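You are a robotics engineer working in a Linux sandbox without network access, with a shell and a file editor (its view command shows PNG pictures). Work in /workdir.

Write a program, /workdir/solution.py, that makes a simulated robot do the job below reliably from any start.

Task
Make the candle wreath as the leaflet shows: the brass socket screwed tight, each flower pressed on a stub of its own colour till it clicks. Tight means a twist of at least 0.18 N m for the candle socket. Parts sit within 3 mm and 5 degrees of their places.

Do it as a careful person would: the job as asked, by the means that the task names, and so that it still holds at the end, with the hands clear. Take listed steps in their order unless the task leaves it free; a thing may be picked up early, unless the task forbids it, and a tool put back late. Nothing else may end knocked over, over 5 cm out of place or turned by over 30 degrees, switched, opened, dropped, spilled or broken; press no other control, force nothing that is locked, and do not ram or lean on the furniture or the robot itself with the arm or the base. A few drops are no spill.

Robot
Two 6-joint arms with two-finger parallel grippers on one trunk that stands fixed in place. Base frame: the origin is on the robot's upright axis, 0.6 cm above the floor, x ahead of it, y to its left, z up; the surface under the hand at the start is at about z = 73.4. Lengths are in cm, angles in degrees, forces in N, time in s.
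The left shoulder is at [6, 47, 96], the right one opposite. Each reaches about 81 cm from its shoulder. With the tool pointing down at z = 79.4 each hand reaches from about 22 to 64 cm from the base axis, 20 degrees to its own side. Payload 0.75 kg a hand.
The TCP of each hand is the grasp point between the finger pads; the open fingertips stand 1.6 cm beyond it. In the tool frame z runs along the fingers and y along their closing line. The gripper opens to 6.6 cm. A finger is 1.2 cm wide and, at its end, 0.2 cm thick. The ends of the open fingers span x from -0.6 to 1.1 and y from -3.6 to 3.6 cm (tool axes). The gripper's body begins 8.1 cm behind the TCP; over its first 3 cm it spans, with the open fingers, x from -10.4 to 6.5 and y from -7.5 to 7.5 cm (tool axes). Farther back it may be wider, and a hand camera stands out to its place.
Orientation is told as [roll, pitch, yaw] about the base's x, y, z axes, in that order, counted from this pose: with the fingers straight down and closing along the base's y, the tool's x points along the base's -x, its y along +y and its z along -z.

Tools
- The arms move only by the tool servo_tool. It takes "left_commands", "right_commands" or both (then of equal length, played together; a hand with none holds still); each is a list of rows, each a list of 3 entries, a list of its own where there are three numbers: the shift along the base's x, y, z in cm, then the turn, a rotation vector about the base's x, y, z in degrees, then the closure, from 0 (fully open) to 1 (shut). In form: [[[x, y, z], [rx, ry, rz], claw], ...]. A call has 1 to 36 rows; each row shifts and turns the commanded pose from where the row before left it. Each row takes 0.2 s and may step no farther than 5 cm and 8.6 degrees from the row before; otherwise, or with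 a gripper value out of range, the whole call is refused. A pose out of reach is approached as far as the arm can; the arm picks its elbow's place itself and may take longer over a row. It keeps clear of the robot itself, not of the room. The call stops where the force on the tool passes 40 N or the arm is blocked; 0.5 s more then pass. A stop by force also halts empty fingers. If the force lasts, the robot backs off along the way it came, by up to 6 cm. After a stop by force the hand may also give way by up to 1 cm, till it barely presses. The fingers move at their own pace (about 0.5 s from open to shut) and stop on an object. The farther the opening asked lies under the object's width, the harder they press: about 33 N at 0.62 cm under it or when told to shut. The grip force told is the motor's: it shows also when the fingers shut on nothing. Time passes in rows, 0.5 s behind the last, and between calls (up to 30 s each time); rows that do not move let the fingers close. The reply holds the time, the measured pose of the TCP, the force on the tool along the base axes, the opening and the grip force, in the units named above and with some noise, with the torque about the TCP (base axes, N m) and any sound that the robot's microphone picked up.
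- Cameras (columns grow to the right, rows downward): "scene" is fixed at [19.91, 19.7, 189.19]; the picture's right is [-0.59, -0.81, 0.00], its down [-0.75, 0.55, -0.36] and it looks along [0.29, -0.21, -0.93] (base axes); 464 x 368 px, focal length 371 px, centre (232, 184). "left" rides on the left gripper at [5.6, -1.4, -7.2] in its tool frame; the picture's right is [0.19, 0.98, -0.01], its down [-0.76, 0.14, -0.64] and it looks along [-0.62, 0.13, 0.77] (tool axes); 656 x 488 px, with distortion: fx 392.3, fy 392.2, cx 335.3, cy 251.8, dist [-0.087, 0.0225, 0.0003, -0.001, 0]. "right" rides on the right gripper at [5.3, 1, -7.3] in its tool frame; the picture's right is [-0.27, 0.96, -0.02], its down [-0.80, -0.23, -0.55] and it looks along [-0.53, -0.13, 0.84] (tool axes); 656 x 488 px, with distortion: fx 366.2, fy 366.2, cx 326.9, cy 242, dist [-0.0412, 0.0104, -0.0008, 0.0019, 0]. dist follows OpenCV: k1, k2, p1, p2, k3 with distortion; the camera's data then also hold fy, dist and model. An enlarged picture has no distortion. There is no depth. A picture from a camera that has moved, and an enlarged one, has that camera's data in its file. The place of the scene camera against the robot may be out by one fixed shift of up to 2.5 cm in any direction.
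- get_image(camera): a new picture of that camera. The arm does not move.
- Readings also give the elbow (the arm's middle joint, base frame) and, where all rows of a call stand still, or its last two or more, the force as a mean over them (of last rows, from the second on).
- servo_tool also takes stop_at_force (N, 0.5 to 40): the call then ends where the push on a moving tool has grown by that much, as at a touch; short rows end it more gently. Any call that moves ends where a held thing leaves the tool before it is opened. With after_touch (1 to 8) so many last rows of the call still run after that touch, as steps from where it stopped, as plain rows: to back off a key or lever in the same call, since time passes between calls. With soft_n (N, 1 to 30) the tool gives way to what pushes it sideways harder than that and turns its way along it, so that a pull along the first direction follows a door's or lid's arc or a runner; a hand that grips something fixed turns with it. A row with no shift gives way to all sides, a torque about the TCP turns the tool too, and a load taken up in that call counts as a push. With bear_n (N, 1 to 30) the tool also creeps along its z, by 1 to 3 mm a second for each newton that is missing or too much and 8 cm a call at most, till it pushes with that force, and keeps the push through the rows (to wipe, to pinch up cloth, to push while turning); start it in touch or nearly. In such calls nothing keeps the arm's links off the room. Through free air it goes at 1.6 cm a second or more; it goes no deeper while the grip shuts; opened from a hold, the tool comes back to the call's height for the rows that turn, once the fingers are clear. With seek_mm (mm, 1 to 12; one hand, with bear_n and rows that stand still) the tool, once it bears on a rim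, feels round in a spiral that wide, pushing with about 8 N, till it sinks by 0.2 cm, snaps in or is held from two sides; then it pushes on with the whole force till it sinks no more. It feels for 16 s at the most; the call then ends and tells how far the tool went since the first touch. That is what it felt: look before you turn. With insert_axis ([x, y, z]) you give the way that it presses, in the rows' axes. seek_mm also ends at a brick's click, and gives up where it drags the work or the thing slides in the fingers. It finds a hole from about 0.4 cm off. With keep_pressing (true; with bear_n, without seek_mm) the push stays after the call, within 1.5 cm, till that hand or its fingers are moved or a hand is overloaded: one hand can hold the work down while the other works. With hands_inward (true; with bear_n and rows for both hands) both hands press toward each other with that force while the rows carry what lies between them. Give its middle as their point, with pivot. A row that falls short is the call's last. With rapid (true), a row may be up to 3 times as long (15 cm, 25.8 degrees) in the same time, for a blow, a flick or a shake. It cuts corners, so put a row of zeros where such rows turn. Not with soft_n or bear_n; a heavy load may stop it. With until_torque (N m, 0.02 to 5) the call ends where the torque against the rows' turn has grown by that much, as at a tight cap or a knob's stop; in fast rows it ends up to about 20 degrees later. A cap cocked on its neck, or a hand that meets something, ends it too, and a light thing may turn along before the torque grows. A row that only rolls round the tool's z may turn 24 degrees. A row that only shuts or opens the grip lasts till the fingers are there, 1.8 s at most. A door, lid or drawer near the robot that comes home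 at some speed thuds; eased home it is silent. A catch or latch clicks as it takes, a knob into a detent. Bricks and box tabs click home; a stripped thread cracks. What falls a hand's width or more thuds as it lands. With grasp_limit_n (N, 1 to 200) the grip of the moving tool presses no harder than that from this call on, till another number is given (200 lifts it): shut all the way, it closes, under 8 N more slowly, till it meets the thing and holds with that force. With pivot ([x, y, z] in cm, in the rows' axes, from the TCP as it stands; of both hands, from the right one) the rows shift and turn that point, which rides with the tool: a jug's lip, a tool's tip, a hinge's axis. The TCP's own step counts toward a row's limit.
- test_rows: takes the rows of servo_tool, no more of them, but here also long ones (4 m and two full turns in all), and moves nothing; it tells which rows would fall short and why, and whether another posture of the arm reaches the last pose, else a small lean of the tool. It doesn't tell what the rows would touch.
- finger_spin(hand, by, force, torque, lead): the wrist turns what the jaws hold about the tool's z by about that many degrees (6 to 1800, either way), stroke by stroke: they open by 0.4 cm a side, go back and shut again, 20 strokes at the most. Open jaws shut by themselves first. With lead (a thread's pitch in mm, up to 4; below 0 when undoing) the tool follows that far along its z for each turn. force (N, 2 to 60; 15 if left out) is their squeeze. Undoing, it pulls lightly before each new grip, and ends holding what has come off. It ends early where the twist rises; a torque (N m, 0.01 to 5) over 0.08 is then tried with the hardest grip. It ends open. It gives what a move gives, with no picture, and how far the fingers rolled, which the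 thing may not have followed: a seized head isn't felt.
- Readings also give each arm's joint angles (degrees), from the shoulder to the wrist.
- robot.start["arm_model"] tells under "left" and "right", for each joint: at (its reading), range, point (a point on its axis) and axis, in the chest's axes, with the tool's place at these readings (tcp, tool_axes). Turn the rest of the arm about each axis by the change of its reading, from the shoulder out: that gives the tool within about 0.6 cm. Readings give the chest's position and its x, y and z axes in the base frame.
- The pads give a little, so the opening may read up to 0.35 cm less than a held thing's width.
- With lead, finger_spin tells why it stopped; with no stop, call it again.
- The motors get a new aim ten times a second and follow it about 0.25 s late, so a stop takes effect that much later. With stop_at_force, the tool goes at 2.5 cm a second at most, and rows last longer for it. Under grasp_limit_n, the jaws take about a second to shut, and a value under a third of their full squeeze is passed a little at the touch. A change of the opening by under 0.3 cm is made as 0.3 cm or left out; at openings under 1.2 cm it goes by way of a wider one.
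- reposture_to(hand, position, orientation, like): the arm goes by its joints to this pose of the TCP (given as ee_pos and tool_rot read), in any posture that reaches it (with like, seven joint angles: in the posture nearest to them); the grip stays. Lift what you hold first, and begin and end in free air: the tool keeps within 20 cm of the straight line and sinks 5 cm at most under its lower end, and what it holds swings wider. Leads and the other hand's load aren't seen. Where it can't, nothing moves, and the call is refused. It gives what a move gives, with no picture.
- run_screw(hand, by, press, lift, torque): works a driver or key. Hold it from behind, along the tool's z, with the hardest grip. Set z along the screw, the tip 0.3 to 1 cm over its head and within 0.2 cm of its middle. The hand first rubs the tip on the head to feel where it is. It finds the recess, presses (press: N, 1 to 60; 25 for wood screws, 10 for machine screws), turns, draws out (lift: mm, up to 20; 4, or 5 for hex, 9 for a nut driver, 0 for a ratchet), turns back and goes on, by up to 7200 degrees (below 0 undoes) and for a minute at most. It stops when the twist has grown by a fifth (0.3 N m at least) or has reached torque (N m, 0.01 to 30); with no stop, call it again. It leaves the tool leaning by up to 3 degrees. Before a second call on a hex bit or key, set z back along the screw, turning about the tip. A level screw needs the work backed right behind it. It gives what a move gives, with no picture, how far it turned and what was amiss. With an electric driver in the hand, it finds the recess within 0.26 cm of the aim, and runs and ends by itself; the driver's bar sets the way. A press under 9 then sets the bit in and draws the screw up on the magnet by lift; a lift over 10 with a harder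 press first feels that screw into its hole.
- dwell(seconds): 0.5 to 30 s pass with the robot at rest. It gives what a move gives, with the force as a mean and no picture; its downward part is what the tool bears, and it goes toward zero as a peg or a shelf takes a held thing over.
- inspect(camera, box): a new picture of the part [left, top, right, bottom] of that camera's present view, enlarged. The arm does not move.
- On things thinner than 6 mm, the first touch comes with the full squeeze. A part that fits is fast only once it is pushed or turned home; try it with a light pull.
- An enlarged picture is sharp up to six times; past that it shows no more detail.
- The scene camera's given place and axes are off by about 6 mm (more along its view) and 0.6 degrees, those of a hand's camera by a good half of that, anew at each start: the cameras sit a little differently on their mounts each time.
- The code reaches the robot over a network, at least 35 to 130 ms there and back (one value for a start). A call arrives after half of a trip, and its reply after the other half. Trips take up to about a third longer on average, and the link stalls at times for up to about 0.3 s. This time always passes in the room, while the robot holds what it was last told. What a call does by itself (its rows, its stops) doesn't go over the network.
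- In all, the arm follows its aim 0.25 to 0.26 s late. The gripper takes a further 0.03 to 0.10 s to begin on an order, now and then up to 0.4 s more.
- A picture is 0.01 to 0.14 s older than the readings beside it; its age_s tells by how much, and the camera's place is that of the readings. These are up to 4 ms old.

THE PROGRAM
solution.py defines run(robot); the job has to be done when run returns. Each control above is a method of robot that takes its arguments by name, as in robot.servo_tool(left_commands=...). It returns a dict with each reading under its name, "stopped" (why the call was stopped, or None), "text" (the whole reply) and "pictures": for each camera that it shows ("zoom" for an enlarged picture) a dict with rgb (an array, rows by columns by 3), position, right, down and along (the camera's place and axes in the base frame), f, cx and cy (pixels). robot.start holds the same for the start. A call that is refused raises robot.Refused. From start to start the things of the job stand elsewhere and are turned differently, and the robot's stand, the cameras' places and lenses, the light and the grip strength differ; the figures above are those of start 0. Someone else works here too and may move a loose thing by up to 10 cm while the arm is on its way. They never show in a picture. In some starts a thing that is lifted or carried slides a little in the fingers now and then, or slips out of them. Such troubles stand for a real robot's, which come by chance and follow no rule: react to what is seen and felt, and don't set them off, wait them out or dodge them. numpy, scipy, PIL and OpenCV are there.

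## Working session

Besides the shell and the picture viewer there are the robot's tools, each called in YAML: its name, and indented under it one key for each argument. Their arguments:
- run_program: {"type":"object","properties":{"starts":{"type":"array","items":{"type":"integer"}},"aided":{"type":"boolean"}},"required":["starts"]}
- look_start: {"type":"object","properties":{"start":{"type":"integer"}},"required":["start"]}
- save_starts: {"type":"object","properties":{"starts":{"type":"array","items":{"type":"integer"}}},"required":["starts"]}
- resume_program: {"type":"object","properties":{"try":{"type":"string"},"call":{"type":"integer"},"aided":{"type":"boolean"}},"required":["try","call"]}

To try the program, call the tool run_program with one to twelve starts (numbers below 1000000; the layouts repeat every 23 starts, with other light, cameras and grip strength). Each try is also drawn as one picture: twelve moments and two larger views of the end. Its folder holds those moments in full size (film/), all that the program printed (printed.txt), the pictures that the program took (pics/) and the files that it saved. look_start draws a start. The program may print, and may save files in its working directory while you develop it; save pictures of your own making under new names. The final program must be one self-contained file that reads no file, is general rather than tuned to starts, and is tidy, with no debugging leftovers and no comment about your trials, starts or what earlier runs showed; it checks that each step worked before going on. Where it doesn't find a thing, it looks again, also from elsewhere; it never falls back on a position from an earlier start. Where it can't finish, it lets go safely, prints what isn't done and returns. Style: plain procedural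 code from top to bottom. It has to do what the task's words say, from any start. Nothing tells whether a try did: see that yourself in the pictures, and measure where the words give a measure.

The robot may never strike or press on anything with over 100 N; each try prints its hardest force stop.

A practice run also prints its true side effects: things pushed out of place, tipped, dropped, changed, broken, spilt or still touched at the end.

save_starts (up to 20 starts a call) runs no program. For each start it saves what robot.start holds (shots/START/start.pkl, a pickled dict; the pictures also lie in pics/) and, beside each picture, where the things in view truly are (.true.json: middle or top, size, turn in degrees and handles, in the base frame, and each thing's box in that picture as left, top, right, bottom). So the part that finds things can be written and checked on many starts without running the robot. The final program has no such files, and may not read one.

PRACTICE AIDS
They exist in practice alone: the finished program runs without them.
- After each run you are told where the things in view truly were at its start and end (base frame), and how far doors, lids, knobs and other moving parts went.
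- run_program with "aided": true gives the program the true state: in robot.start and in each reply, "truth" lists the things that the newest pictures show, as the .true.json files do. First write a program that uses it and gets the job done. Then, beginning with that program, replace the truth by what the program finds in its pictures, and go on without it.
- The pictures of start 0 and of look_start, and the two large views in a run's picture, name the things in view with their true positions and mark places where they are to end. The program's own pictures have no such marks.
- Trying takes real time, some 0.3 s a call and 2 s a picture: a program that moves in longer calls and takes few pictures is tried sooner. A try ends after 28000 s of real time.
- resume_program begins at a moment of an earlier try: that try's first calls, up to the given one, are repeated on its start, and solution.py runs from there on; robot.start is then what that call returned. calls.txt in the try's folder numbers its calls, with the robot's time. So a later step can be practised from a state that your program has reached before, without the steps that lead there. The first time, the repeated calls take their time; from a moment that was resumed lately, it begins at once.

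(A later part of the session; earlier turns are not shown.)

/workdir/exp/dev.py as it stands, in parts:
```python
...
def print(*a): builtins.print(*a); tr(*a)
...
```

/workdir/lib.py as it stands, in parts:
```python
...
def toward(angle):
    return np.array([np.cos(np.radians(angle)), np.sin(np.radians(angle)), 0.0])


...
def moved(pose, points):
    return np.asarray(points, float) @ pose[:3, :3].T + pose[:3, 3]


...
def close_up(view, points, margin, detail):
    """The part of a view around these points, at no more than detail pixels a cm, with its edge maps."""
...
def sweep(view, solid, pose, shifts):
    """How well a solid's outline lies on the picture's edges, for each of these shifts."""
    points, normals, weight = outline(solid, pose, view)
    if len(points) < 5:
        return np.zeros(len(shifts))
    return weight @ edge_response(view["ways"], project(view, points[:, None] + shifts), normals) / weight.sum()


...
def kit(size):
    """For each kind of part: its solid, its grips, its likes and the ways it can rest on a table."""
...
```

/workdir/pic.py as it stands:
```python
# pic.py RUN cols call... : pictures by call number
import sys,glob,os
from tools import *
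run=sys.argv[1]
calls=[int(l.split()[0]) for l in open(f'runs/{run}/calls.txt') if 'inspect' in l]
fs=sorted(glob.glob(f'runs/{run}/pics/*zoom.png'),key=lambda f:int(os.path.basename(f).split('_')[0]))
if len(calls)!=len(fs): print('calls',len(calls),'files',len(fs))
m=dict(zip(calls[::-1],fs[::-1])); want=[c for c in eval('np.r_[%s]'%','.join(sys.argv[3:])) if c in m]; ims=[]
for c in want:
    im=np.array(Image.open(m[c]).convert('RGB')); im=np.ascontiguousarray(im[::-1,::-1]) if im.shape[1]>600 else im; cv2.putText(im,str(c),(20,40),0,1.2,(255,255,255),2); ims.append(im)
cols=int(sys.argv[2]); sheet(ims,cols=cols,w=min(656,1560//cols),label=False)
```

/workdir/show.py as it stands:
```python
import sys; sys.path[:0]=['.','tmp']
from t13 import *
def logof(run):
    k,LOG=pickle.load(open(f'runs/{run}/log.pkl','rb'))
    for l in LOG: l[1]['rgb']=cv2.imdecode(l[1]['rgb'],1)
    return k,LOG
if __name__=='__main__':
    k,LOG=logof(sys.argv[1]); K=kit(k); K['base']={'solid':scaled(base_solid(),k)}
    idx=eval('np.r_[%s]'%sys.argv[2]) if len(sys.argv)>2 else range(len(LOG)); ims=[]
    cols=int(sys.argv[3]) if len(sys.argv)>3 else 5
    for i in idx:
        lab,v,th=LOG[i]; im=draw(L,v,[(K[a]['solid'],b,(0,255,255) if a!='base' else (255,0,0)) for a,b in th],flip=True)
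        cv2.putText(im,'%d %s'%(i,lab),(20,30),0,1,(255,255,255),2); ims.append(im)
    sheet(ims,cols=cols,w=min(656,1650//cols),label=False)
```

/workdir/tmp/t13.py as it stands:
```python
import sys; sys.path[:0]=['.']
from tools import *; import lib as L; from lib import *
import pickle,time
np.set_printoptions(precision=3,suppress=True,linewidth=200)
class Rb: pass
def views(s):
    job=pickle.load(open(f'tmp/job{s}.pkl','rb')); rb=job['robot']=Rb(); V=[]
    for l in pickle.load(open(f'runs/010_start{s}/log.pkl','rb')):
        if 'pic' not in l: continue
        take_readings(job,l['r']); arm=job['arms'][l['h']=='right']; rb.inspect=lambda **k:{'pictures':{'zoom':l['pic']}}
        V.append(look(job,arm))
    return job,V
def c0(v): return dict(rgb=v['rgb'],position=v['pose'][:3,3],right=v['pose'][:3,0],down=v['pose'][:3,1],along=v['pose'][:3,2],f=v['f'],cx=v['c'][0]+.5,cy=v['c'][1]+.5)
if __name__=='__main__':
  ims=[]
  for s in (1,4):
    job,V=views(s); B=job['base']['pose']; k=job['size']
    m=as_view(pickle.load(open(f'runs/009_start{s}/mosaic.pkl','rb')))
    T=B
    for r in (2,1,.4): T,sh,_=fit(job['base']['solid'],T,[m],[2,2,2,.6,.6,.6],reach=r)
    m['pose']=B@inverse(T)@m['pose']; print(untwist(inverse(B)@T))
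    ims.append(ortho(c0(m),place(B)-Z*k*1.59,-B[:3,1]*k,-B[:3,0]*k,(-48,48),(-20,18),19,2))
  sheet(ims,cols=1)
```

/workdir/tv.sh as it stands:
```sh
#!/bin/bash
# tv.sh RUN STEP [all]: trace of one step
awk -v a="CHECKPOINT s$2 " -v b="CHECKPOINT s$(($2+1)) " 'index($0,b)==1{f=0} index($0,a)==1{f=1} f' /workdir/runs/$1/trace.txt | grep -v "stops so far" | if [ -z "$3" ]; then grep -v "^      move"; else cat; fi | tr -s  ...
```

View /workdir/tmp/a.png

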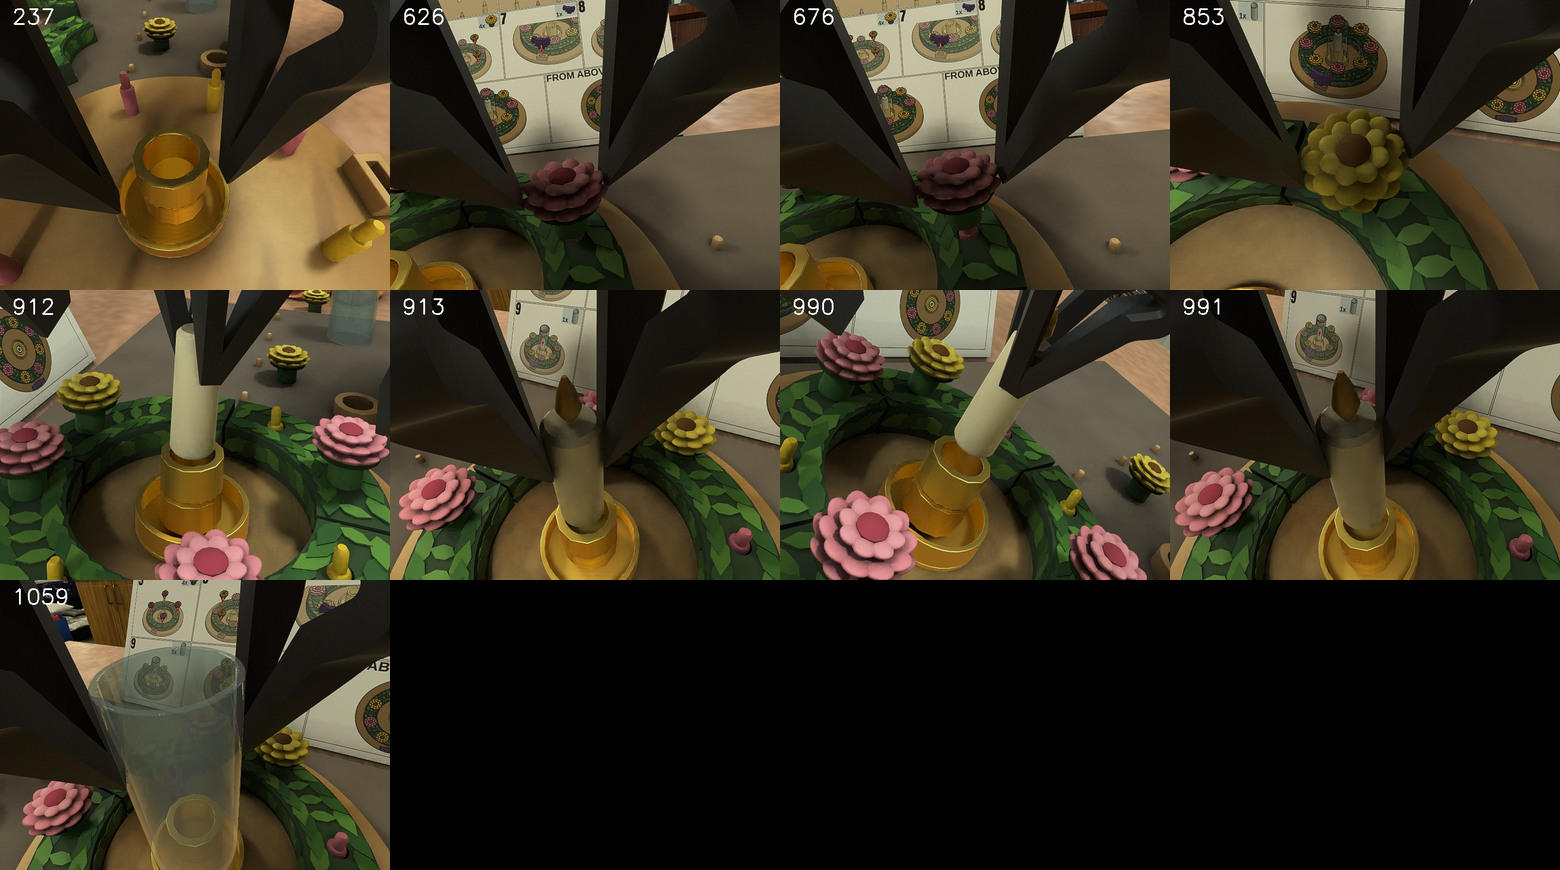

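```bash
cd /workdir && ./tv.sh 024_start4 6 all | tail -42; ./tv.sh 024_start4 10 all | sed -n '14,110p'
```

```text
CHECKPOINT s6 533 t 755.7
STEP pink flower
 #533 grasp pink flower right wide 5.6
 fit[112] pink flower [-0. .07 .07 -.04 -.21 -0.] [.43] at [-8. -19.28 -1.38] tilt .2
 move z82.94 [-.11 -.01 -.26] [-0. .1 -.2] [-3.6 -2.1 .8]
 fit[113] pink flower [-.02 .04 .07 .04 -.12 0.] [.43 .47] at [-8.01 -19.23 -1.31] tilt .3
 move z80.71 [0. -.08 .08] [.2 .2 .1] [1.3 1.8 2.9]
 move z79.88 [.01 0. .02] [.1 -.1 0.] [-1.2 -1. 1.5]
 move z79.32 [-.07 -.01 .02] [0. .1 0.] [-2.9 -1. 2.8]
 q [34. 23. 118. -36. 40. 107.] lean 23 w 2.66 True
 move z82.27 [.03 -.05 -.1] [-.2 -.1 -.2] [-.6 .2 -5.1]
 fit[114] pink flower [-.12 .01 .09 .34 -.51 -.14] [.54] at [-7.96 -19.51 1.56] tilt 1.0 w [2.66]
 fit[115] pink flower [-0. -0. .01 -.07 .01 .03] [.54] at [-7.96 -19.52 1.55] tilt 1.0 w [2.66]
 #544 bring_over right
 q [37. 47. 59. -3. 53. 8.] lean 22 w 2.66 None
 #545 take_post left pink flower
 q [-26. 60. 44. -65. 70. 42.] lean 61 w 5.43 None
 base [-.05 -.07 -.25] [[-0. , -.11, -.03]), [.02, .01, -.06])]
 fit[115] pink flower [.05 .02 .03 .06 .26 -.03] [.53 .45] at [6.77 2.82 4.72] tilt .8 w [2.66]
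 fit[117] pink flower [0. 0. -0. .01 -.02 -0.] [.53 .45] at [6.78 2.82 4.72] tilt .8 w [2.66]
 #548 enter right pink flower
 move z85.25 [.11 -.17 .11] [-.1 -.1 -0.] [.9 .7 1.7]
 move z84.75 [-.11 .16 .12] [.1 0. -.1] [2.4 .1 2.9]
 move z84.45 [.02 -.01 -.03] [0. -0. .1] [1.2 1.2 3.4]
 move z84.25 [.02 -.21 -.15] [-.2 .2 .1] [-2.4 -.8 1.7]
 move z84.15 [-.1 -.01 -.14] [-.1 .1 0.] [-7.4 -5. 1.7]
 move z84.10 [-.02 .05 -.11] [-.2 -0. .1] [-8.4 -6.6 -.1]
 move* z83.80 [-.01 -.01 .03] [-.2 .2 -.1] [-5.9 -4.5 3.1]
 move* z83.50 [.02 .05 -.06] [-.1 .1 -.2] [-4.5 -3.1 1.7]
 base [-0. 0. .01] [[-.01, -.14, -.04]), [.04, .03, -.06])]
 fit[117] pink flower [-.03 .01 -.01 .32 .75 -.13] [.46 .44] at [7. 2.93 2.78] tilt 1.0 w [3.53]
 fit[119] pink flower [0. 0. -0. -.07 -.02 .03] [.46 .44] at [7. 2.94 2.78] tilt .9 w [3.53]
 #558 press_home right pink flower
 move* z83.03 [.07 .05 .01] [-.1 .3 0.] [9.5 6.5 -1.1]
 move* z82.63 [.07 .04 .39] [.2 -.1 -.3] [7.3 6.1 1.6]
 #561 heard: snap
 move* z82.23 [.06 .08 .65] [.4 -.3 -.4] [-2.8 -1.3 12.7]
 #561 open_hand right
 #564 check pink flower
 base [.05 .07 .1] [[0. , -.06, -.03]), [-0., -0., 0.])]
 fit[119] pink flower [.01 -.1 -.01 -1.16 -.51 -0.] [.55 .35] at [7.01 2.8 2.2] tilt 1.3
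RESULT pink flower [.1 -.01 1.26]
 #801 bring_over right
 q [32. 40. 72. -1. 46. 2.] lean 22 w 3.53 None
 #802 take_post left yellow flower
 q [-45. 44. 65. -25. 31. 50.] lean 44 w 5.66 None
 base [-.11 -.12 .52] [[.01, -.05, -.03]), [-.05, -.02, .04])]
 fit[166] yellow flower [-0. .01 .1 .71 1.33 -.31] [.57 .43] at [7.27 -2.8 4.94] tilt 1.7 w [3.57]
 fit[168] yellow flower [0. 0. 0. .01 -.01 -0.] [.57 .42] at [7.27 -2.8 4.94] tilt 1.7 w [3.57]
 #805 enter right yellow flower
 move z85.25 [-.01 .06 -.01] [-.1 -0. .2] [10.4 5.6 -2.4]
 move z84.75 [.1 -.08 .22] [.1 .1 -0.] [-.3 .2 2.]
 move z84.45 [-.02 .06 -.08] [-.1 -.2 .1] [-2.2 -.4 1.4]
 move z84.25 [-.05 .01 .1] [.2 -0. .1] [1.4 .9 3.]
 move* z83.80 [-.04 -.09 .04] [-.1 .2 -.2] [-1. -.9 3.3]
 move* z83.50 [-0. -.03 .08] [-0. .1 -.2] [-.4 -.3 2.4]
 move* z83.20 [.02 -.04 .06] [-.1 .2 -.2] [-.2 .2 2.2]
 base [.01 -.02 -.29] [[.02, -.07, -.04]), [-.02, -.05, -.02])]
 fit[168] yellow flower [.03 -.04 .03 -.44 .45 .2] [.55 .36] at [6.99 -2.91 2.54] tilt .8 w [3.57]
 fit[170] yellow flower [-0. -.01 0. .01 -.09 -0.] [.53 .37] at [6.99 -2.92 2.54] tilt .8 w [3.57]
 #814 press_home right yellow flower
 move* z82.86 [.07 .05 .11] [.1 -0. .2] [1.9 1. 9.5]
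 move* z82.46 [.11 .08 .49] [.2 -.2 .1] [-1.3 -1. 12.4]
 #817 heard: snap
 push 4 z82.86 [.06 .07 -.1] [-.1 -.4 -.2] [3.6 1.6 8.3] q5 2 tw -.12
 #817 open_hand right
 #820 check yellow flower
 base [.15 -.46 .03] [[.1 , -.31, -.08]), [-0., 0., 0.])]
 fit[170] yellow flower [-.17 .47 .03 -.77 -.66 0.] [.58 .32] at [6.83 -2.42 2.24] tilt 1.0
Trying again: the yellow flower sits askew
 #839 survey
 fit[172] base [-.13 .56 -0. -0. 0. -.25] [.85] at [0. 0. 0.] tilt .0
 #839 grasp yellow flower right wide 5.6
 fit[173] yellow flower [.06 -.03 -.05 1.27 -.95 .03] [.44] at [7.07 -2.86 2.18] tilt 1.7
 move z86.46 [.05 .33 .25] [.1 -0. -0.] [-1.1 -.8 2.6]
 fit[174] yellow flower [-.1 -.06 .17 -.41 1.17 -0.] [.42 .45] at [6.93 -2.93 2.35] tilt .4
 move z84.37 [-.14 .07 -.23] [-0. .3 0.] [-7.7 -4.8 1.]
 move z83.54 [-.1 -.04 -.12] [-.4 .1 .2] [-7.5 -5.7 1.4]
 move z82.98 [.08 -.08 -.03] [-0. .3 -.2] [-6.9 -4.7 1.6]
 q [32. 42. 73. -1. 42. 2.] lean 23 w 3.57 True
 move z85.95 [-.42 -.29 -1.65] [-1. 1.3 .2] [2.5 2.6 -11.2]
 fit[175] yellow flower [-.27 -.03 .33 2.15 -7.21 -.57] [.36] at [7.54 -2.85 3.48] tilt 14.2 w [3.57]
 fit[176] yellow flower [-.15 -.04 .2 -1.44 -.96 .14] [.39] at [7.75 -2.71 3.36] tilt 15.0 w [3.57]
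 #849 bring_over right
 q [31. 51. 45. 1. 76. 1.] lean 8 w 3.57 None
 #850 take_post left yellow flower
 q [-46. 44. 65. -24. 31. 48.] lean 44 w 6.57 None
Trying again: the base is not where it was
 #854 unload right
 #854 put_down right
 #854 bring_over right
 #855 stopped in row 5 (right hand): the force on the tool passed its limit at 40 N (the readings are from after the stop); the commanded pose is now the measured one
 #856 stopped in row 5 (right hand): the force on the tool passed its limit at 50 N (the readings are from after the stop); the commanded pose is now the measured one
 #857 stopped in row 5 (right hand): the force on the tool passed its limit at 40 N (the readings are from after the stop); the commanded pose is now the measured one
FAILED 10 the right arm is held up
```

```bash
cd /workdir && sed -i 's/s\/array(\/\/g;/s\/array(\/\/g; s\/[),]\/\/g;/' tv.sh; ./tv.sh 024_start10 0 all | head -18; ./tv.sh 024_start10 5 all | head -14;  ./tv.sh 024_start10 1 | sed -n '14,200p' | cut -c1-110; grep "^    base" runs/024_start10/trace.txt | cut -c10-30 | tr '\n' ' '
```

```text
CHECKPOINT s0 67 t 110.3
STEP ring
 #67 grasp base left wide 5.1
 fit[1] base [.07 .03 .05 .01 .06 -.07] [.79] at [-0. 0. 0.] tilt .1
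 move z82.52 [-0. .15 .08] [-.3 0. .1] [.7 -.6 2.]
 fit[2] base [-0. -.01 .02 .01 .05 .03] [.79 .77] at [0. 0. 0.] tilt .1
 move z80.05 [-.28 -.15 -.24] [.3 .2 -.5] [-3.1 3.2 2.1]
 move z79.15 [.06 -.05 .19] [-.2 -0. .1] [.7 -.6 2.6]
 move z78.55 [.07 -.06 .02] [-.1 .1 .2] [-.2 -.2 2.6]
 q [-45. 55. 53. -0. 72. -48.] lean 0 w 3.06 True
 move z78.48 [.33 .17 .02] [-.1 -.5 -1.5] [8.6 -8.3 -3.8]
 move z78.48 [.18 .11 0.] [0. -.4 -.8] [-2.3 4.7 1.8]
 #77 open_hand left
 base [.16 -.12 -.67] [[.01 .01 -.04]]
 #81 grasp ring left wide 6.6
 fit[3] ring [.05 .06 -.4 -9.45 11.17 -.11] [.85] at [.86 32.06 -1.28] tilt 1.3
 q [-12. 18. 108. 19. 39. -24.] lean 21 w 6.55 False
 #83 grasp ring left wide 6.6
CHECKPOINT s5 396 t 657.1
STEP arc
 #396 grasp base left wide 5.1
 fit[78] base [.04 .09 .05 -.06 .11 -.22] [.58] at [-0. 0. 0.] tilt .1
 move z82.52 [-.19 -.04 -.14] [.2 -.3 -.2] [-3.9 5.1 1.4]
 fit[79] base [.01 .01 .01 -.03 .01 -.01] [.58 .56] at [0. 0. 0.] tilt .2
 move z80.03 [.14 -.02 .09] [.2 0. .3] [.3 -.4 2.6]
 move z79.13 [.09 -.13 .13] [-.4 -.2 -0.] [.2 -1.6 2.7]
 move z78.53 [-.03 .01 .03] [-0. .2 -0.] [.2 -.7 2.]
Trying again: the fingers have missed the base
 #405 open_hand left
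 #425 survey
 fit[80] base [-.1 -.02 -0. -0. 0. .05] [.7] at [-0. 0. 0.] tilt .2
 #425 grasp base left wide 5.1
 fit[18] socket [.02 0. .05 -.06 -.19 -.51] [.71 .64] at [-.29 -.35 2.97] tilt .4 w [2.98]
 fit[20] socket [-0. 0. 0. .03 -0. .02] [.71 .64] at [-.29 -.35 2.97] tilt .4 w [2.98]
 #131 enter left socket
 base [0. .02 -.03] [[0.  .01 -.08] [0.  .02 -.03]]
 fit[20] socket [-0. -0. .02 -.14 -.27 -.03] [.7 .58] at [.01 -.02 .67] tilt .6 w [2.98]
 fit[22] socket [0. 0. -0. -.01 0. .05] [.7 .59] at [.01 -.01 .67] tilt .6 w [2.98]
 #143 screw_down left socket
 push 6 z80.49 [-.02 0. -.01] [0. -.2 0.] [-6.9 5.3 6.5] q5 -11 tw .03
 push 6 z80.46 [-.07 -.06 -.03] [-.2 .3 .3] [-6.6 5.1 7.1] q5 79 tw .09
 push 6 z80.45 [-.01 -.01 -.01] [.1 .3 .3] [1.5 -1.6 9.6] q5 114 tw .03
 #147 open_hand left
 base [-.07 -.08 -.38] [[-0.  -.02 -.07]]
 fit[22] socket [-.07 -.03 .4 -.19 .12 -5.4] [.71] at [-.07 -.03 .61] tilt .2
 push 6 z80.44 [.02 0. -.02] [-0. -0. 0.] [5. -4.3 12.9] q5 -150 tw .02
 push 6 z80.38 [-.23 -.23 -.06] [-0. .3 -.1] [-2.6 .8 15.] q5 -60 tw .02
 push 6 z80.33 [-.13 .26 -.05] [.5 .9 .3] [-3.8 2.9 16.4] q5 30 tw .07
 push 6 z80.29 [.25 .15 -.04] [.3 -.1 .5] [-.6 1.2 10.] q5 114 tw .07
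 #157 open_hand left
 base [-.27 -.03 .64] [[-.02 -.01 -.07]]
 fit[23] socket [-.02 -.03 .3 -.06 .47 -.74] [.7] at [-.02 -.03 .52] tilt .5
 push 6 z80.39 [.03 -.01 -.04] [.2 .1 .1] [-.1 .2 10.] q5 -151 tw .02
 push 6 z80.35 [.03 .1 -.04] [-0. .3 .7] [-6.4 5.4 9.1] q5 -61 tw .04
 push 6 z80.32 [.1 -.04 -.02] [.3 .3 .4] [.8 -.2 5.7] q5 29 tw .05
 push 6 z80.28 [-.02 -.13 -.04] [.4 .1 .5] [-4. 2.9 6.2] q5 114 tw .07
 #167 open_hand left
 base [-.03 -.01 .06] [[-.02 -.05 -.19]]
 fit[24] socket [-0. -.06 .1 -.77 .62 6.13] [.71] at [-0. -.06 .31] tilt 1.0
 push 6 z79.93 [.04 .04 -.05] [-.3 -.2 -.2] [3.4 -2.9 9.1] q5 -150 tw -.04
 push 6 z79.85 [-.03 .1 -.08] [.1 .3 .8] [5. -4. 10.8] q5 -61 tw .02
 push 6 z79.85 [.05 .17 0.] [.2 .6 .5] [9.8 -8.1 .6] q5 29 tw .04
 push 6 z79.79 [0. -.08 -.06] [.3 .5 .9] [5.1 -4.9 12.2] q5 114 tw .07
 #177 open_hand left
 base [-.19 .25 -1.75] [[-.03 -.05 -.17]]
 fit[25] socket [.01 -.03 .05 -.62 .39 -8.54] [.62] at [.01 -.03 .26] tilt .7
 push 6 z80.27 [.01 .02 0.] [-.1 .2 -.1] [-3.4 3.4 9.2] q5 -150 tw -.01
 push 6 z80.26 [-.07 -.02 -.01] [-.2 .5 .5] [-5.4 3.6 7.8] q5 -60 tw .04
 push 6 z80.23 [.02 .04 -.04] [.4 .3 .1] [.1 .1 10.9] q5 29 tw .03
 push 6 z80.20 [.08 0. -.02] [.2 .2 .4] [5.1 -3.6 12.2] q5 115 tw .01
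 #187 open_hand left
 base [-.15 -.05 .13] [[-.04 -.04 -.11]]
 fit[26] socket [-.01 -.02 .01 -.31 .43 -8.14] [.68] at [-.01 -.02 .22] tilt .5
 push 6 z80.08 [.09 -.03 -.05] [-.1 -0. .3] [5.2 -3.5 12.] q5 -151 tw .03
 push 6 z80.02 [-.01 .15 -.06] [.1 .6 .5] [-8.8 7.1 11.2] q5 -61 tw .00
 push 6 z79.99 [.18 -0. -.04] [.5 .7 .6] [-3.8 2.9 6.5] q5 29 tw .04
 push 6 z79.99 [-.02 -.07 0.] [.7 .1 .4] [8.8 -7.4 3.2] q5 114 tw .07
 #197 open_hand left
 base [-.11 .17 .98] [[-.02 -.02 -.04]]
 fit[27] socket [.01 -.01 -0. -.13 .11 -1.95] [.72] at [.01 -.01 .21] tilt .2
 push 6 z80.02 [.01 .02 -.02] [-.3 -.3 0.] [7.7 -6.3 10.8] q5 -150 tw .02
 push 6 z79.97 [-.12 .08 -.05] [-.2 .4 .2] [-4.8 3.9 6.8] q5 -60 tw .01
 push 6 z79.96 [.1 .11 -.01] [.2 .2 .5] [-.3 .2 4.7] q5 29 tw .11
 #207 stopped in row 4 (left hand: the torque grew by the amount asked; the commanded pose is now the measured
 push 6 z79.92 [-.1 .32 -.04] [.8 -.1 64.4] [-.7 1.1 2.] q5 51 tw -.32
 push 6 z79.73 [.04 .07 -.18] [0. .1 2.3] [-2.5 2.4 13.] q5 53 tw -.01
 push 6 z79.67 [-.01 .05 -.06] [0. .2 3.] [-5.6 4.5 12.3] q5 54 tw .07
 push 6 z79.64 [.01 .02 -.04] [.2 -0. 3.3] [-2.2 1.2 13.6] q5 54 tw .09
 push 6 z79.62 [.03 .02 -.02] [.1 .1 3.1] [-3.2 2.2 13.6] q5 55 tw .07
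 push 6 z79.61 [.01 0. -.01] [0. .2 3.3] [1.6 -1.3 13.2] q5 56 tw .11
 push 6 z79.54 [.03 .02 -.06] [.2 -.1 2.7] [3.5 -2.5 13.4] q5 57 tw .02
 push 6 z79.52 [-0. .01 -.02] [-0. -0. 3.3] [1.6 -1.3 12.5] q5 58 tw .07
 push 6 z79.51 [-.01 .01 -.01] [-0. .1 3.6] [-5.2 5. 12.4] q5 59 tw .18
 push 6 z79.51 [-0. .01 -0.] [-0. .1 3.7] [-5.6 4.5 13.3] q5 59 tw .18
 push 6 z79.51 [.01 -.01 -0.] [-0. 0. 3.9] [-.2 0. 12.2] q5 59 tw .21
 push 6 z79.51 [-.01 .01 -0.] [-0. 0. 4.] [-4.7 3.9 12.1] q5 59 tw .19
 push 6 z79.51 [-.01 0. -0.] [-0. 0. 3.8] [-2.6 1.8 11.5] q5 59 tw .23
 #219 open_hand left
 base [-.02 -.04 .04] [[.01 -.05 -.07]]
 fit[28] socket [.03 -.04 -.06 -.23 -.22 6.95] [.65] at [.03 -.04 .15] tilt .3
 push 6 z79.90 [-0. 0. -.01] [-0. -.2 0.] [-6.2 4.9 6.8] q5 -152 tw -.04
 #227 stopped in row 3 (left hand: the torque grew by the amount asked; the commanded pose is now the measured
 push 6 z79.86 [-.12 .05 -.04] [.3 .2 87.2] [2.7 -1.9 -.2] q5 -149 tw -.24
 push 6 z79.80 [.02 .01 -.06] [.2 .1 3.1] [4.8 -4.6 11.6] q5 -148 tw .17
 push 6 z79.73 [.03 -0. -.07] [.1 0. 2.9] [4.3 -4.9 13.6] q5 -147 tw .19
 push 6 z79.72 [-.01 -.01 -.01] [.1 0. 3.6] [-3.9 2. 10.8] q5 -146 tw .29
 push 6 z79.70 [.01 -.01 -.02] [0. -.1 3.6] [3.1 -3.5 14.8] q5 -146 tw .28
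 push 6 z79.70 [-.01 -0. -0.] [-0. -.1 3.8] [-.2 -1.4 13.2] q5 -146 tw .29
 push 6 z79.70 [-.01 -0. -0.] [-0. -.1 4.] [-3.1 1.4 13.] q5 -146 tw .33
 push 6 z79.70 [-.01 -0. -0.] [-0. -.1 3.9] [-3.2 1.7 12.8] q5 -146 tw .28
 push 6 z79.70 [-.01 -0. -0.] [-0. -.1 3.9] [-2.8 1.7 13.1] q5 -145 tw .29
 push 6 z79.70 [-.01 -0. -0.] [-0. -.1 4.] [-3.1 1.7 12.4] q5 -145 tw .34
 push 6 z79.70 [-.01 -0. -0.] [-0. -0. 3.7] [-3. 1.7 12.1] q5 -145 tw .24
 push 6 z79.70 [-.01 -0. -0.] [-0. -0. 3.8] [1. -1.9 11.] q5 -145 tw .26
 push 6 z79.69 [-.01 -0. -.01] [-0. -0. 3.8] [1. -2.5 10.8] q5 -145 tw .28
 #239 open_hand left
 base [-.05 .16 -.44] [[-0.  0.  -.01]]
 fit[29] socket [-.01 .04 -.06 -.23 .15 2.42] [.64] at [-.01 .04 .15] tilt .3
 #243 check socket
 base [.02 -.04 -.03] [[0.  -0.  .02]]
 fit[30] socket [0. .03 -.07 -.25 .02 2.78] [.63] at [0. .03 .15] tilt .3
RESULT socket [.03 -.07 .25]
[ 0.16 -0.12 -0.67] [ [-0.03 -0.04  0.16] [ [0.   0.   0.02] [arr [0.03 0.   0.  ] [arr [ 0.   -0.02 -0.05] [ [0.05 0.01 0.07] [arr [ 0.    0.02 -0.03] [ [-0.07 -0.08 -0.38] [ [-0.27 -0.03  0.64] [ [-0.03 -0.01  0.06] [ [-0.19  0.25 -1.75] [ [-0.15 -0.05  0.13] [ [-0.11  0.17  0.98] [ [-0.02 -0.04  0.04] [ [-0.05  0.16 -0.44] [ [ 0.02 -0.04 -0.03] [ [ 0.03 -0.05  0.03] [ [-0.05  0.08 -0.07] [ [0.   0.   0.02] [arr [0.01 0.   0.05] [arr [ 0.01 -0.03 -0.05] [ [-0.   -0.    0.02] [ [ 0.04  0.05 -0.02] [ [-0.05 -0.08 -0.51] [ [ 0.02 -0.02  0.15] [ [-0.01  0.05 -0.21] [ [-0.03 -0.06  0.77] [ [-0.04 -0.01 -0.15] [ [ 0.01 -0.03 -0.53] [ [0.01 0.01 0.04] [arr [-0.01 -0.   -0.05] [ [-0.01  0.01  0.31] [ [ 0.03 -0.   -0.15] [ [ 0.01  0.   -0.01] [ [-0.71  0.67  0.23] [ 
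```

```bash
cd /workdir && ./tv.sh 024_start10 4 all | tail -28; python3 pic.py 024_start10 4 389:403 425:434 
```

```text
 fit[70] arc [0. -0. -0. 0. .02 -.02] [.66 .38] at [-5.63 5.61 3.7] tilt .4 w [3.46]
 move z81.81 [-.01 .07 .09] [-.1 .2 .1] [-1.9 1. 1.1]
 move z81.51 [-0. -.14 .05] [-.3 -.1 .1] [-4.5 2.8 1.8]
 move z81.31 [0. .03 -.14] [.1 0. -0.] [-6. 3. 1.2]
 move* z80.86 [.1 .05 .04] [.1 -.1 -.1] [.4 -.7 2.2]
 move* z80.56 [.05 .1 .03] [.1 -.1 -0.] [1.8 -1.9 2.6]
 move* z80.26 [-.02 .14 -.11] [.3 .2 -0.] [-1.5 .5 2.6]
 base [-.01 .01 .31] [[.01 .04 -.07] [.02 -.03 -.01]]
 fit[70] arc [-.02 .07 .01 -.35 .02 .31] [.69 .59] at [-5.43 5.57 1.4] tilt .1 w [3.46]
 fit[72] arc [-0. 0. 0. .04 -.01 0.] [.7 .59] at [-5.43 5.57 1.4] tilt .1 w [3.46]
 #381 press_home left arc
 move* z79.75 [.1 -.01 -.05] [-.1 -.3 -.2] [1.5 .4 2.4]
 move* z79.35 [.06 -.02 -.01] [-.1 -.2 -0.] [.8 1.1 2.5]
 move* z78.95 [.06 -0. -.04] [-.1 -.2 .1] [2.2 -.6 3.1]
 move* z78.55 [.08 -.01 .26] [-.3 -.3 .1] [3.1 -1. 10.4]
 push 4 z78.82 [.05 .02 0.] [-.1 -0. .2] [-2.2 1.5 7.9] q5 109 tw .05
 base [.03 -0. -.15] [[-.03 .09 -.02] [.05 -.01 .01]]
 fit[72] arc [-.02 -.06 -.05 .23 -.02 -.55] [.71 .61] at [-5.52 5.52 .12] tilt .3 w [3.46]
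 fit[74] arc [0. -0. -0. -0. 0. -0.] [.71 .61] at [-5.52 5.52 .12] tilt .3 w [3.46]
 push 8 z78.81 [.01 .06 -.01] [.2 .2 .5] [2.2 -1.3 11.4] q5 109 tw .01
 base [.01 0. -.01] [[-.02 .07 -.03] [.06 -.01 .01]]
 fit[74] arc [-0. .01 0. -.01 -.06 .05] [.71 .62] at [-5.52 5.51 .11] tilt .3 w [3.44]
 fit[76] arc [0. -0. 0. -0. -0. -0.] [.71 .62] at [-5.52 5.51 .11] tilt .3 w [3.44]
 #391 open_hand left
 #394 check arc
 base [-.71 .67 .23] [[-0.  .03 -.04] [.02 -.03 -.01]]
 fit[76] arc [.01 .01 .1 .36 -.04 .71] [.67 .64] at [-5.47 5.49 .1] tilt .4
RESULT arc [.01 .1 .8]
```

View /workdir/tmp/a.png

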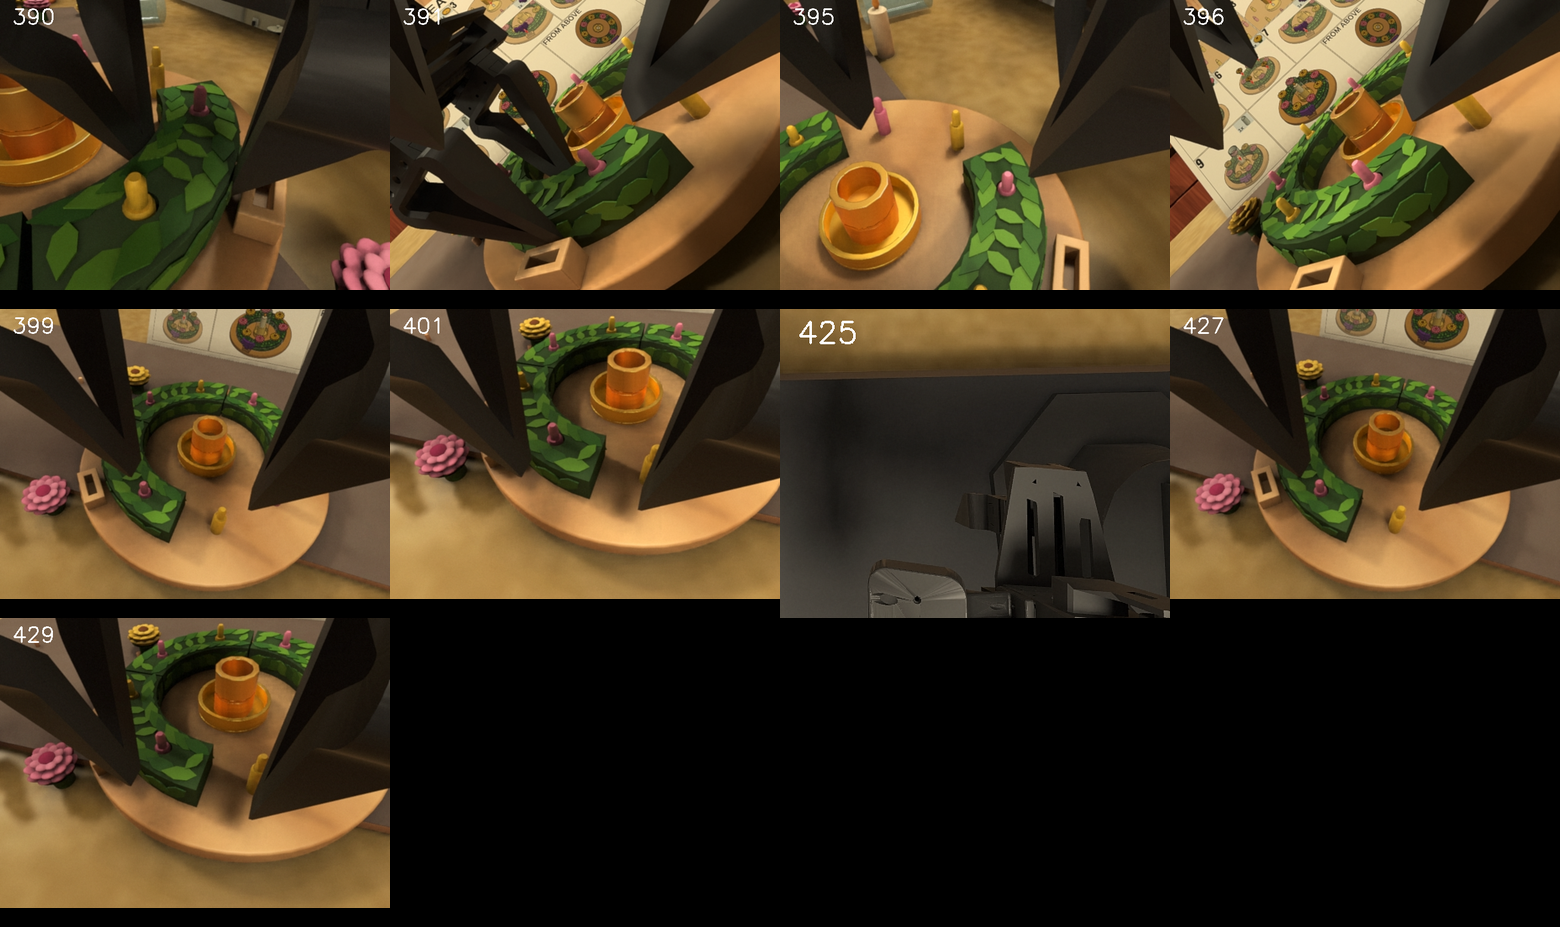

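```bash
cd /workdir && python3 pic.py 024_start10 5 70:72 80:81 142:143 150 160 170 180 190 200 222 242 245
```

```text
(no output)
```

View /workdir/tmp/a.png

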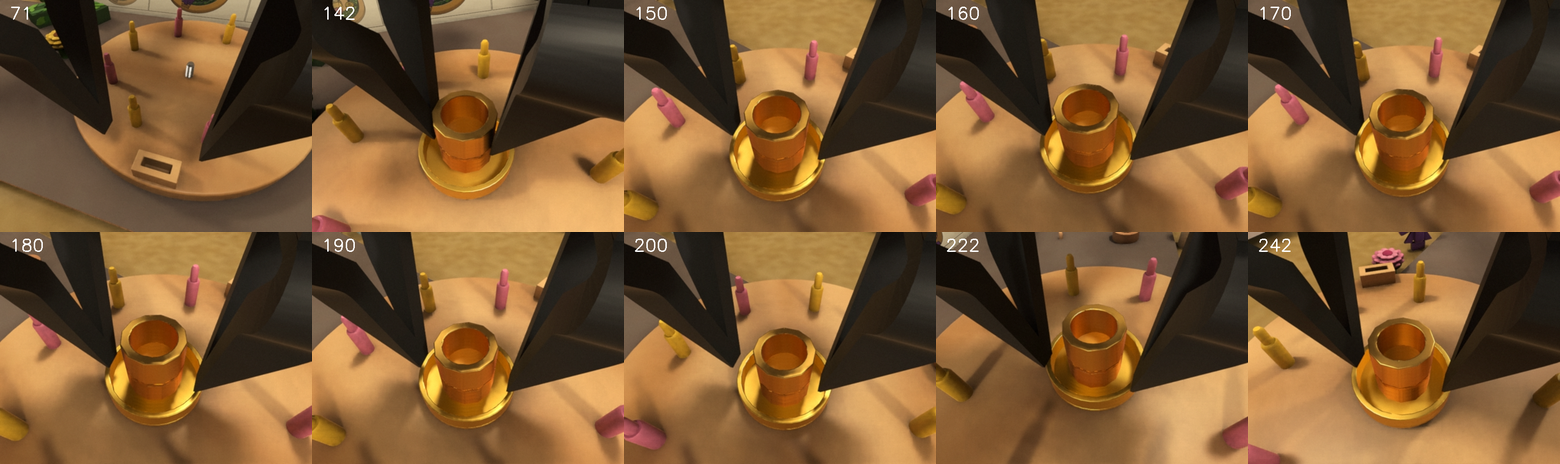

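```bash
cd /workdir && cat > tmp/t34.py <<'E'
import sys; sys.path[:0]=['.','tmp']
from show import *
import collections
R=collections.defaultdict(list); rng=np.random.default_rng(0)
for run in sys.argv[1:]:
    k,LOG=logof(run); K=kit(k)
    for i,(lab,v,th) in enumerate(LOG):
        kd,P=th[0]
        if v['rgb'].shape[1]>700 or (run.endswith('10') and i>78): continue
        S=K[kd]['solid']; o=[]
        for det in (7,12):
            c=close_up(v,moved(P,S['skin']),3,det); o+=list(sweep(c,S,P,np.array([[0,0,0],1.5*toward(rng.uniform(0,360))])))
        R[kd].append(o+[i])
for kd,r in R.items():
    r=np.array(r); print(kd,len(r),'true7',np.percentile(r[:,0],[0,10,50]),'true12',np.percentile(r[:,2],[0,10,50]),'off',np.percentile(r[:,1],[50,100]),np.percentile(r[:,3],[50,100]),r[np.argsort(r[:,0])[:8]][:,[4,0]].round(2).tolist())
E
python3 tmp/t34.py 024_start4 024_start10; ./tv.sh 024_start4 9 | head -8
```

```text
base 8 true7 [0.122 0.221 0.537] true12 [0.148 0.239 0.57 ] off [0.064 0.117] [0.038 0.099] [[182.0, 0.12], [186.0, 0.26], [185.0, 0.3], [78.0, 0.36], [2.0, 0.71], [2.0, 0.71], [1.0, 0.72], [1.0, 0.75]]
ring 27 true7 [0.505 0.612 0.787] true12 [0.556 0.659 0.84 ] off [0.133 0.309] [0.081 0.193] [[12.0, 0.51], [10.0, 0.58], [10.0, 0.6], [14.0, 0.62], [8.0, 0.65], [12.0, 0.65], [14.0, 0.67], [11.0, 0.74]]
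socket 34 true7 [0.014 0.558 0.678] true12 [0.017 0.626 0.744] off [-0.008  0.307] [-0.045  0.205] [[23.0, 0.01], [21.0, 0.38], [34.0, 0.5], [19.0, 0.56], [18.0, 0.56], [33.0, 0.57], [20.0, 0.58], [17.0, 0.6]]
arc 120 true7 [0.439 0.634 0.75 ] true12 [0.469 0.652 0.77 ] off [0.079 0.392] [0.108 0.393] [[72.0, 0.44], [108.0, 0.47], [57.0, 0.49], [65.0, 0.55], [59.0, 0.55], [74.0, 0.55], [46.0, 0.58], [58.0, 0.59]]
pink flower 48 true7 [0.    0.391 0.519] true12 [0.    0.344 0.509] off [-0.001  0.271] [-0.006  0.367] [[161.0, 0.0], [152.0, 0.0], [157.0, 0.35], [129.0, 0.37], [140.0, 0.38], [123.0, 0.4], [115.0, 0.41], [124.0, 0.42]]
yellow flower 20 true7 [-0.029 -0.016  0.456] true12 [-0.031  0.005  0.483] off [-0.008  0.168] [-0.023  0.191] [[184.0, -0.03], [179.0, -0.02], [183.0, -0.02], [177.0, -0.01], [181.0, 0.04], [180.0, 0.06], [178.0, 0.07], [176.0, 0.35]]
candle 14 true7 [0.442 0.512 0.594] true12 [0.513 0.56  0.695] off [0.008 0.073] [-0.028  0.142] [[191.0, 0.44], [198.0, 0.51], [200.0, 0.52], [196.0, 0.57], [190.0, 0.57], [192.0, 0.58], [201.0, 0.58], [189.0, 0.61]]
chimney 12 true7 [0.503 0.555 0.706] true12 [0.45  0.551 0.771] off [0.101 0.407] [0.064 0.165] [[206.0, 0.5], [213.0, 0.55], [207.0, 0.61], [214.0, 0.63], [215.0, 0.68], [212.0, 0.69], [204.0, 0.72], [208.0, 0.73]]
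CHECKPOINT s9 734 t 1008.9
STEP pink flower
 #734 grasp pink flower left wide 5.6
 fit[152] pink flower [-.11 .28 -.06 1.18 .63 -0.] [.27] at [20.45 31.66 -2.49] tilt 1.3
Trying again: the pink flower is not where it was
 #753 survey
 fit[153] base [-.06 .05 -0. -0. 0. -.09] [.83] at [0. -0. 0.] tilt .0
 #753 grasp pink flower left wide 5.6
```

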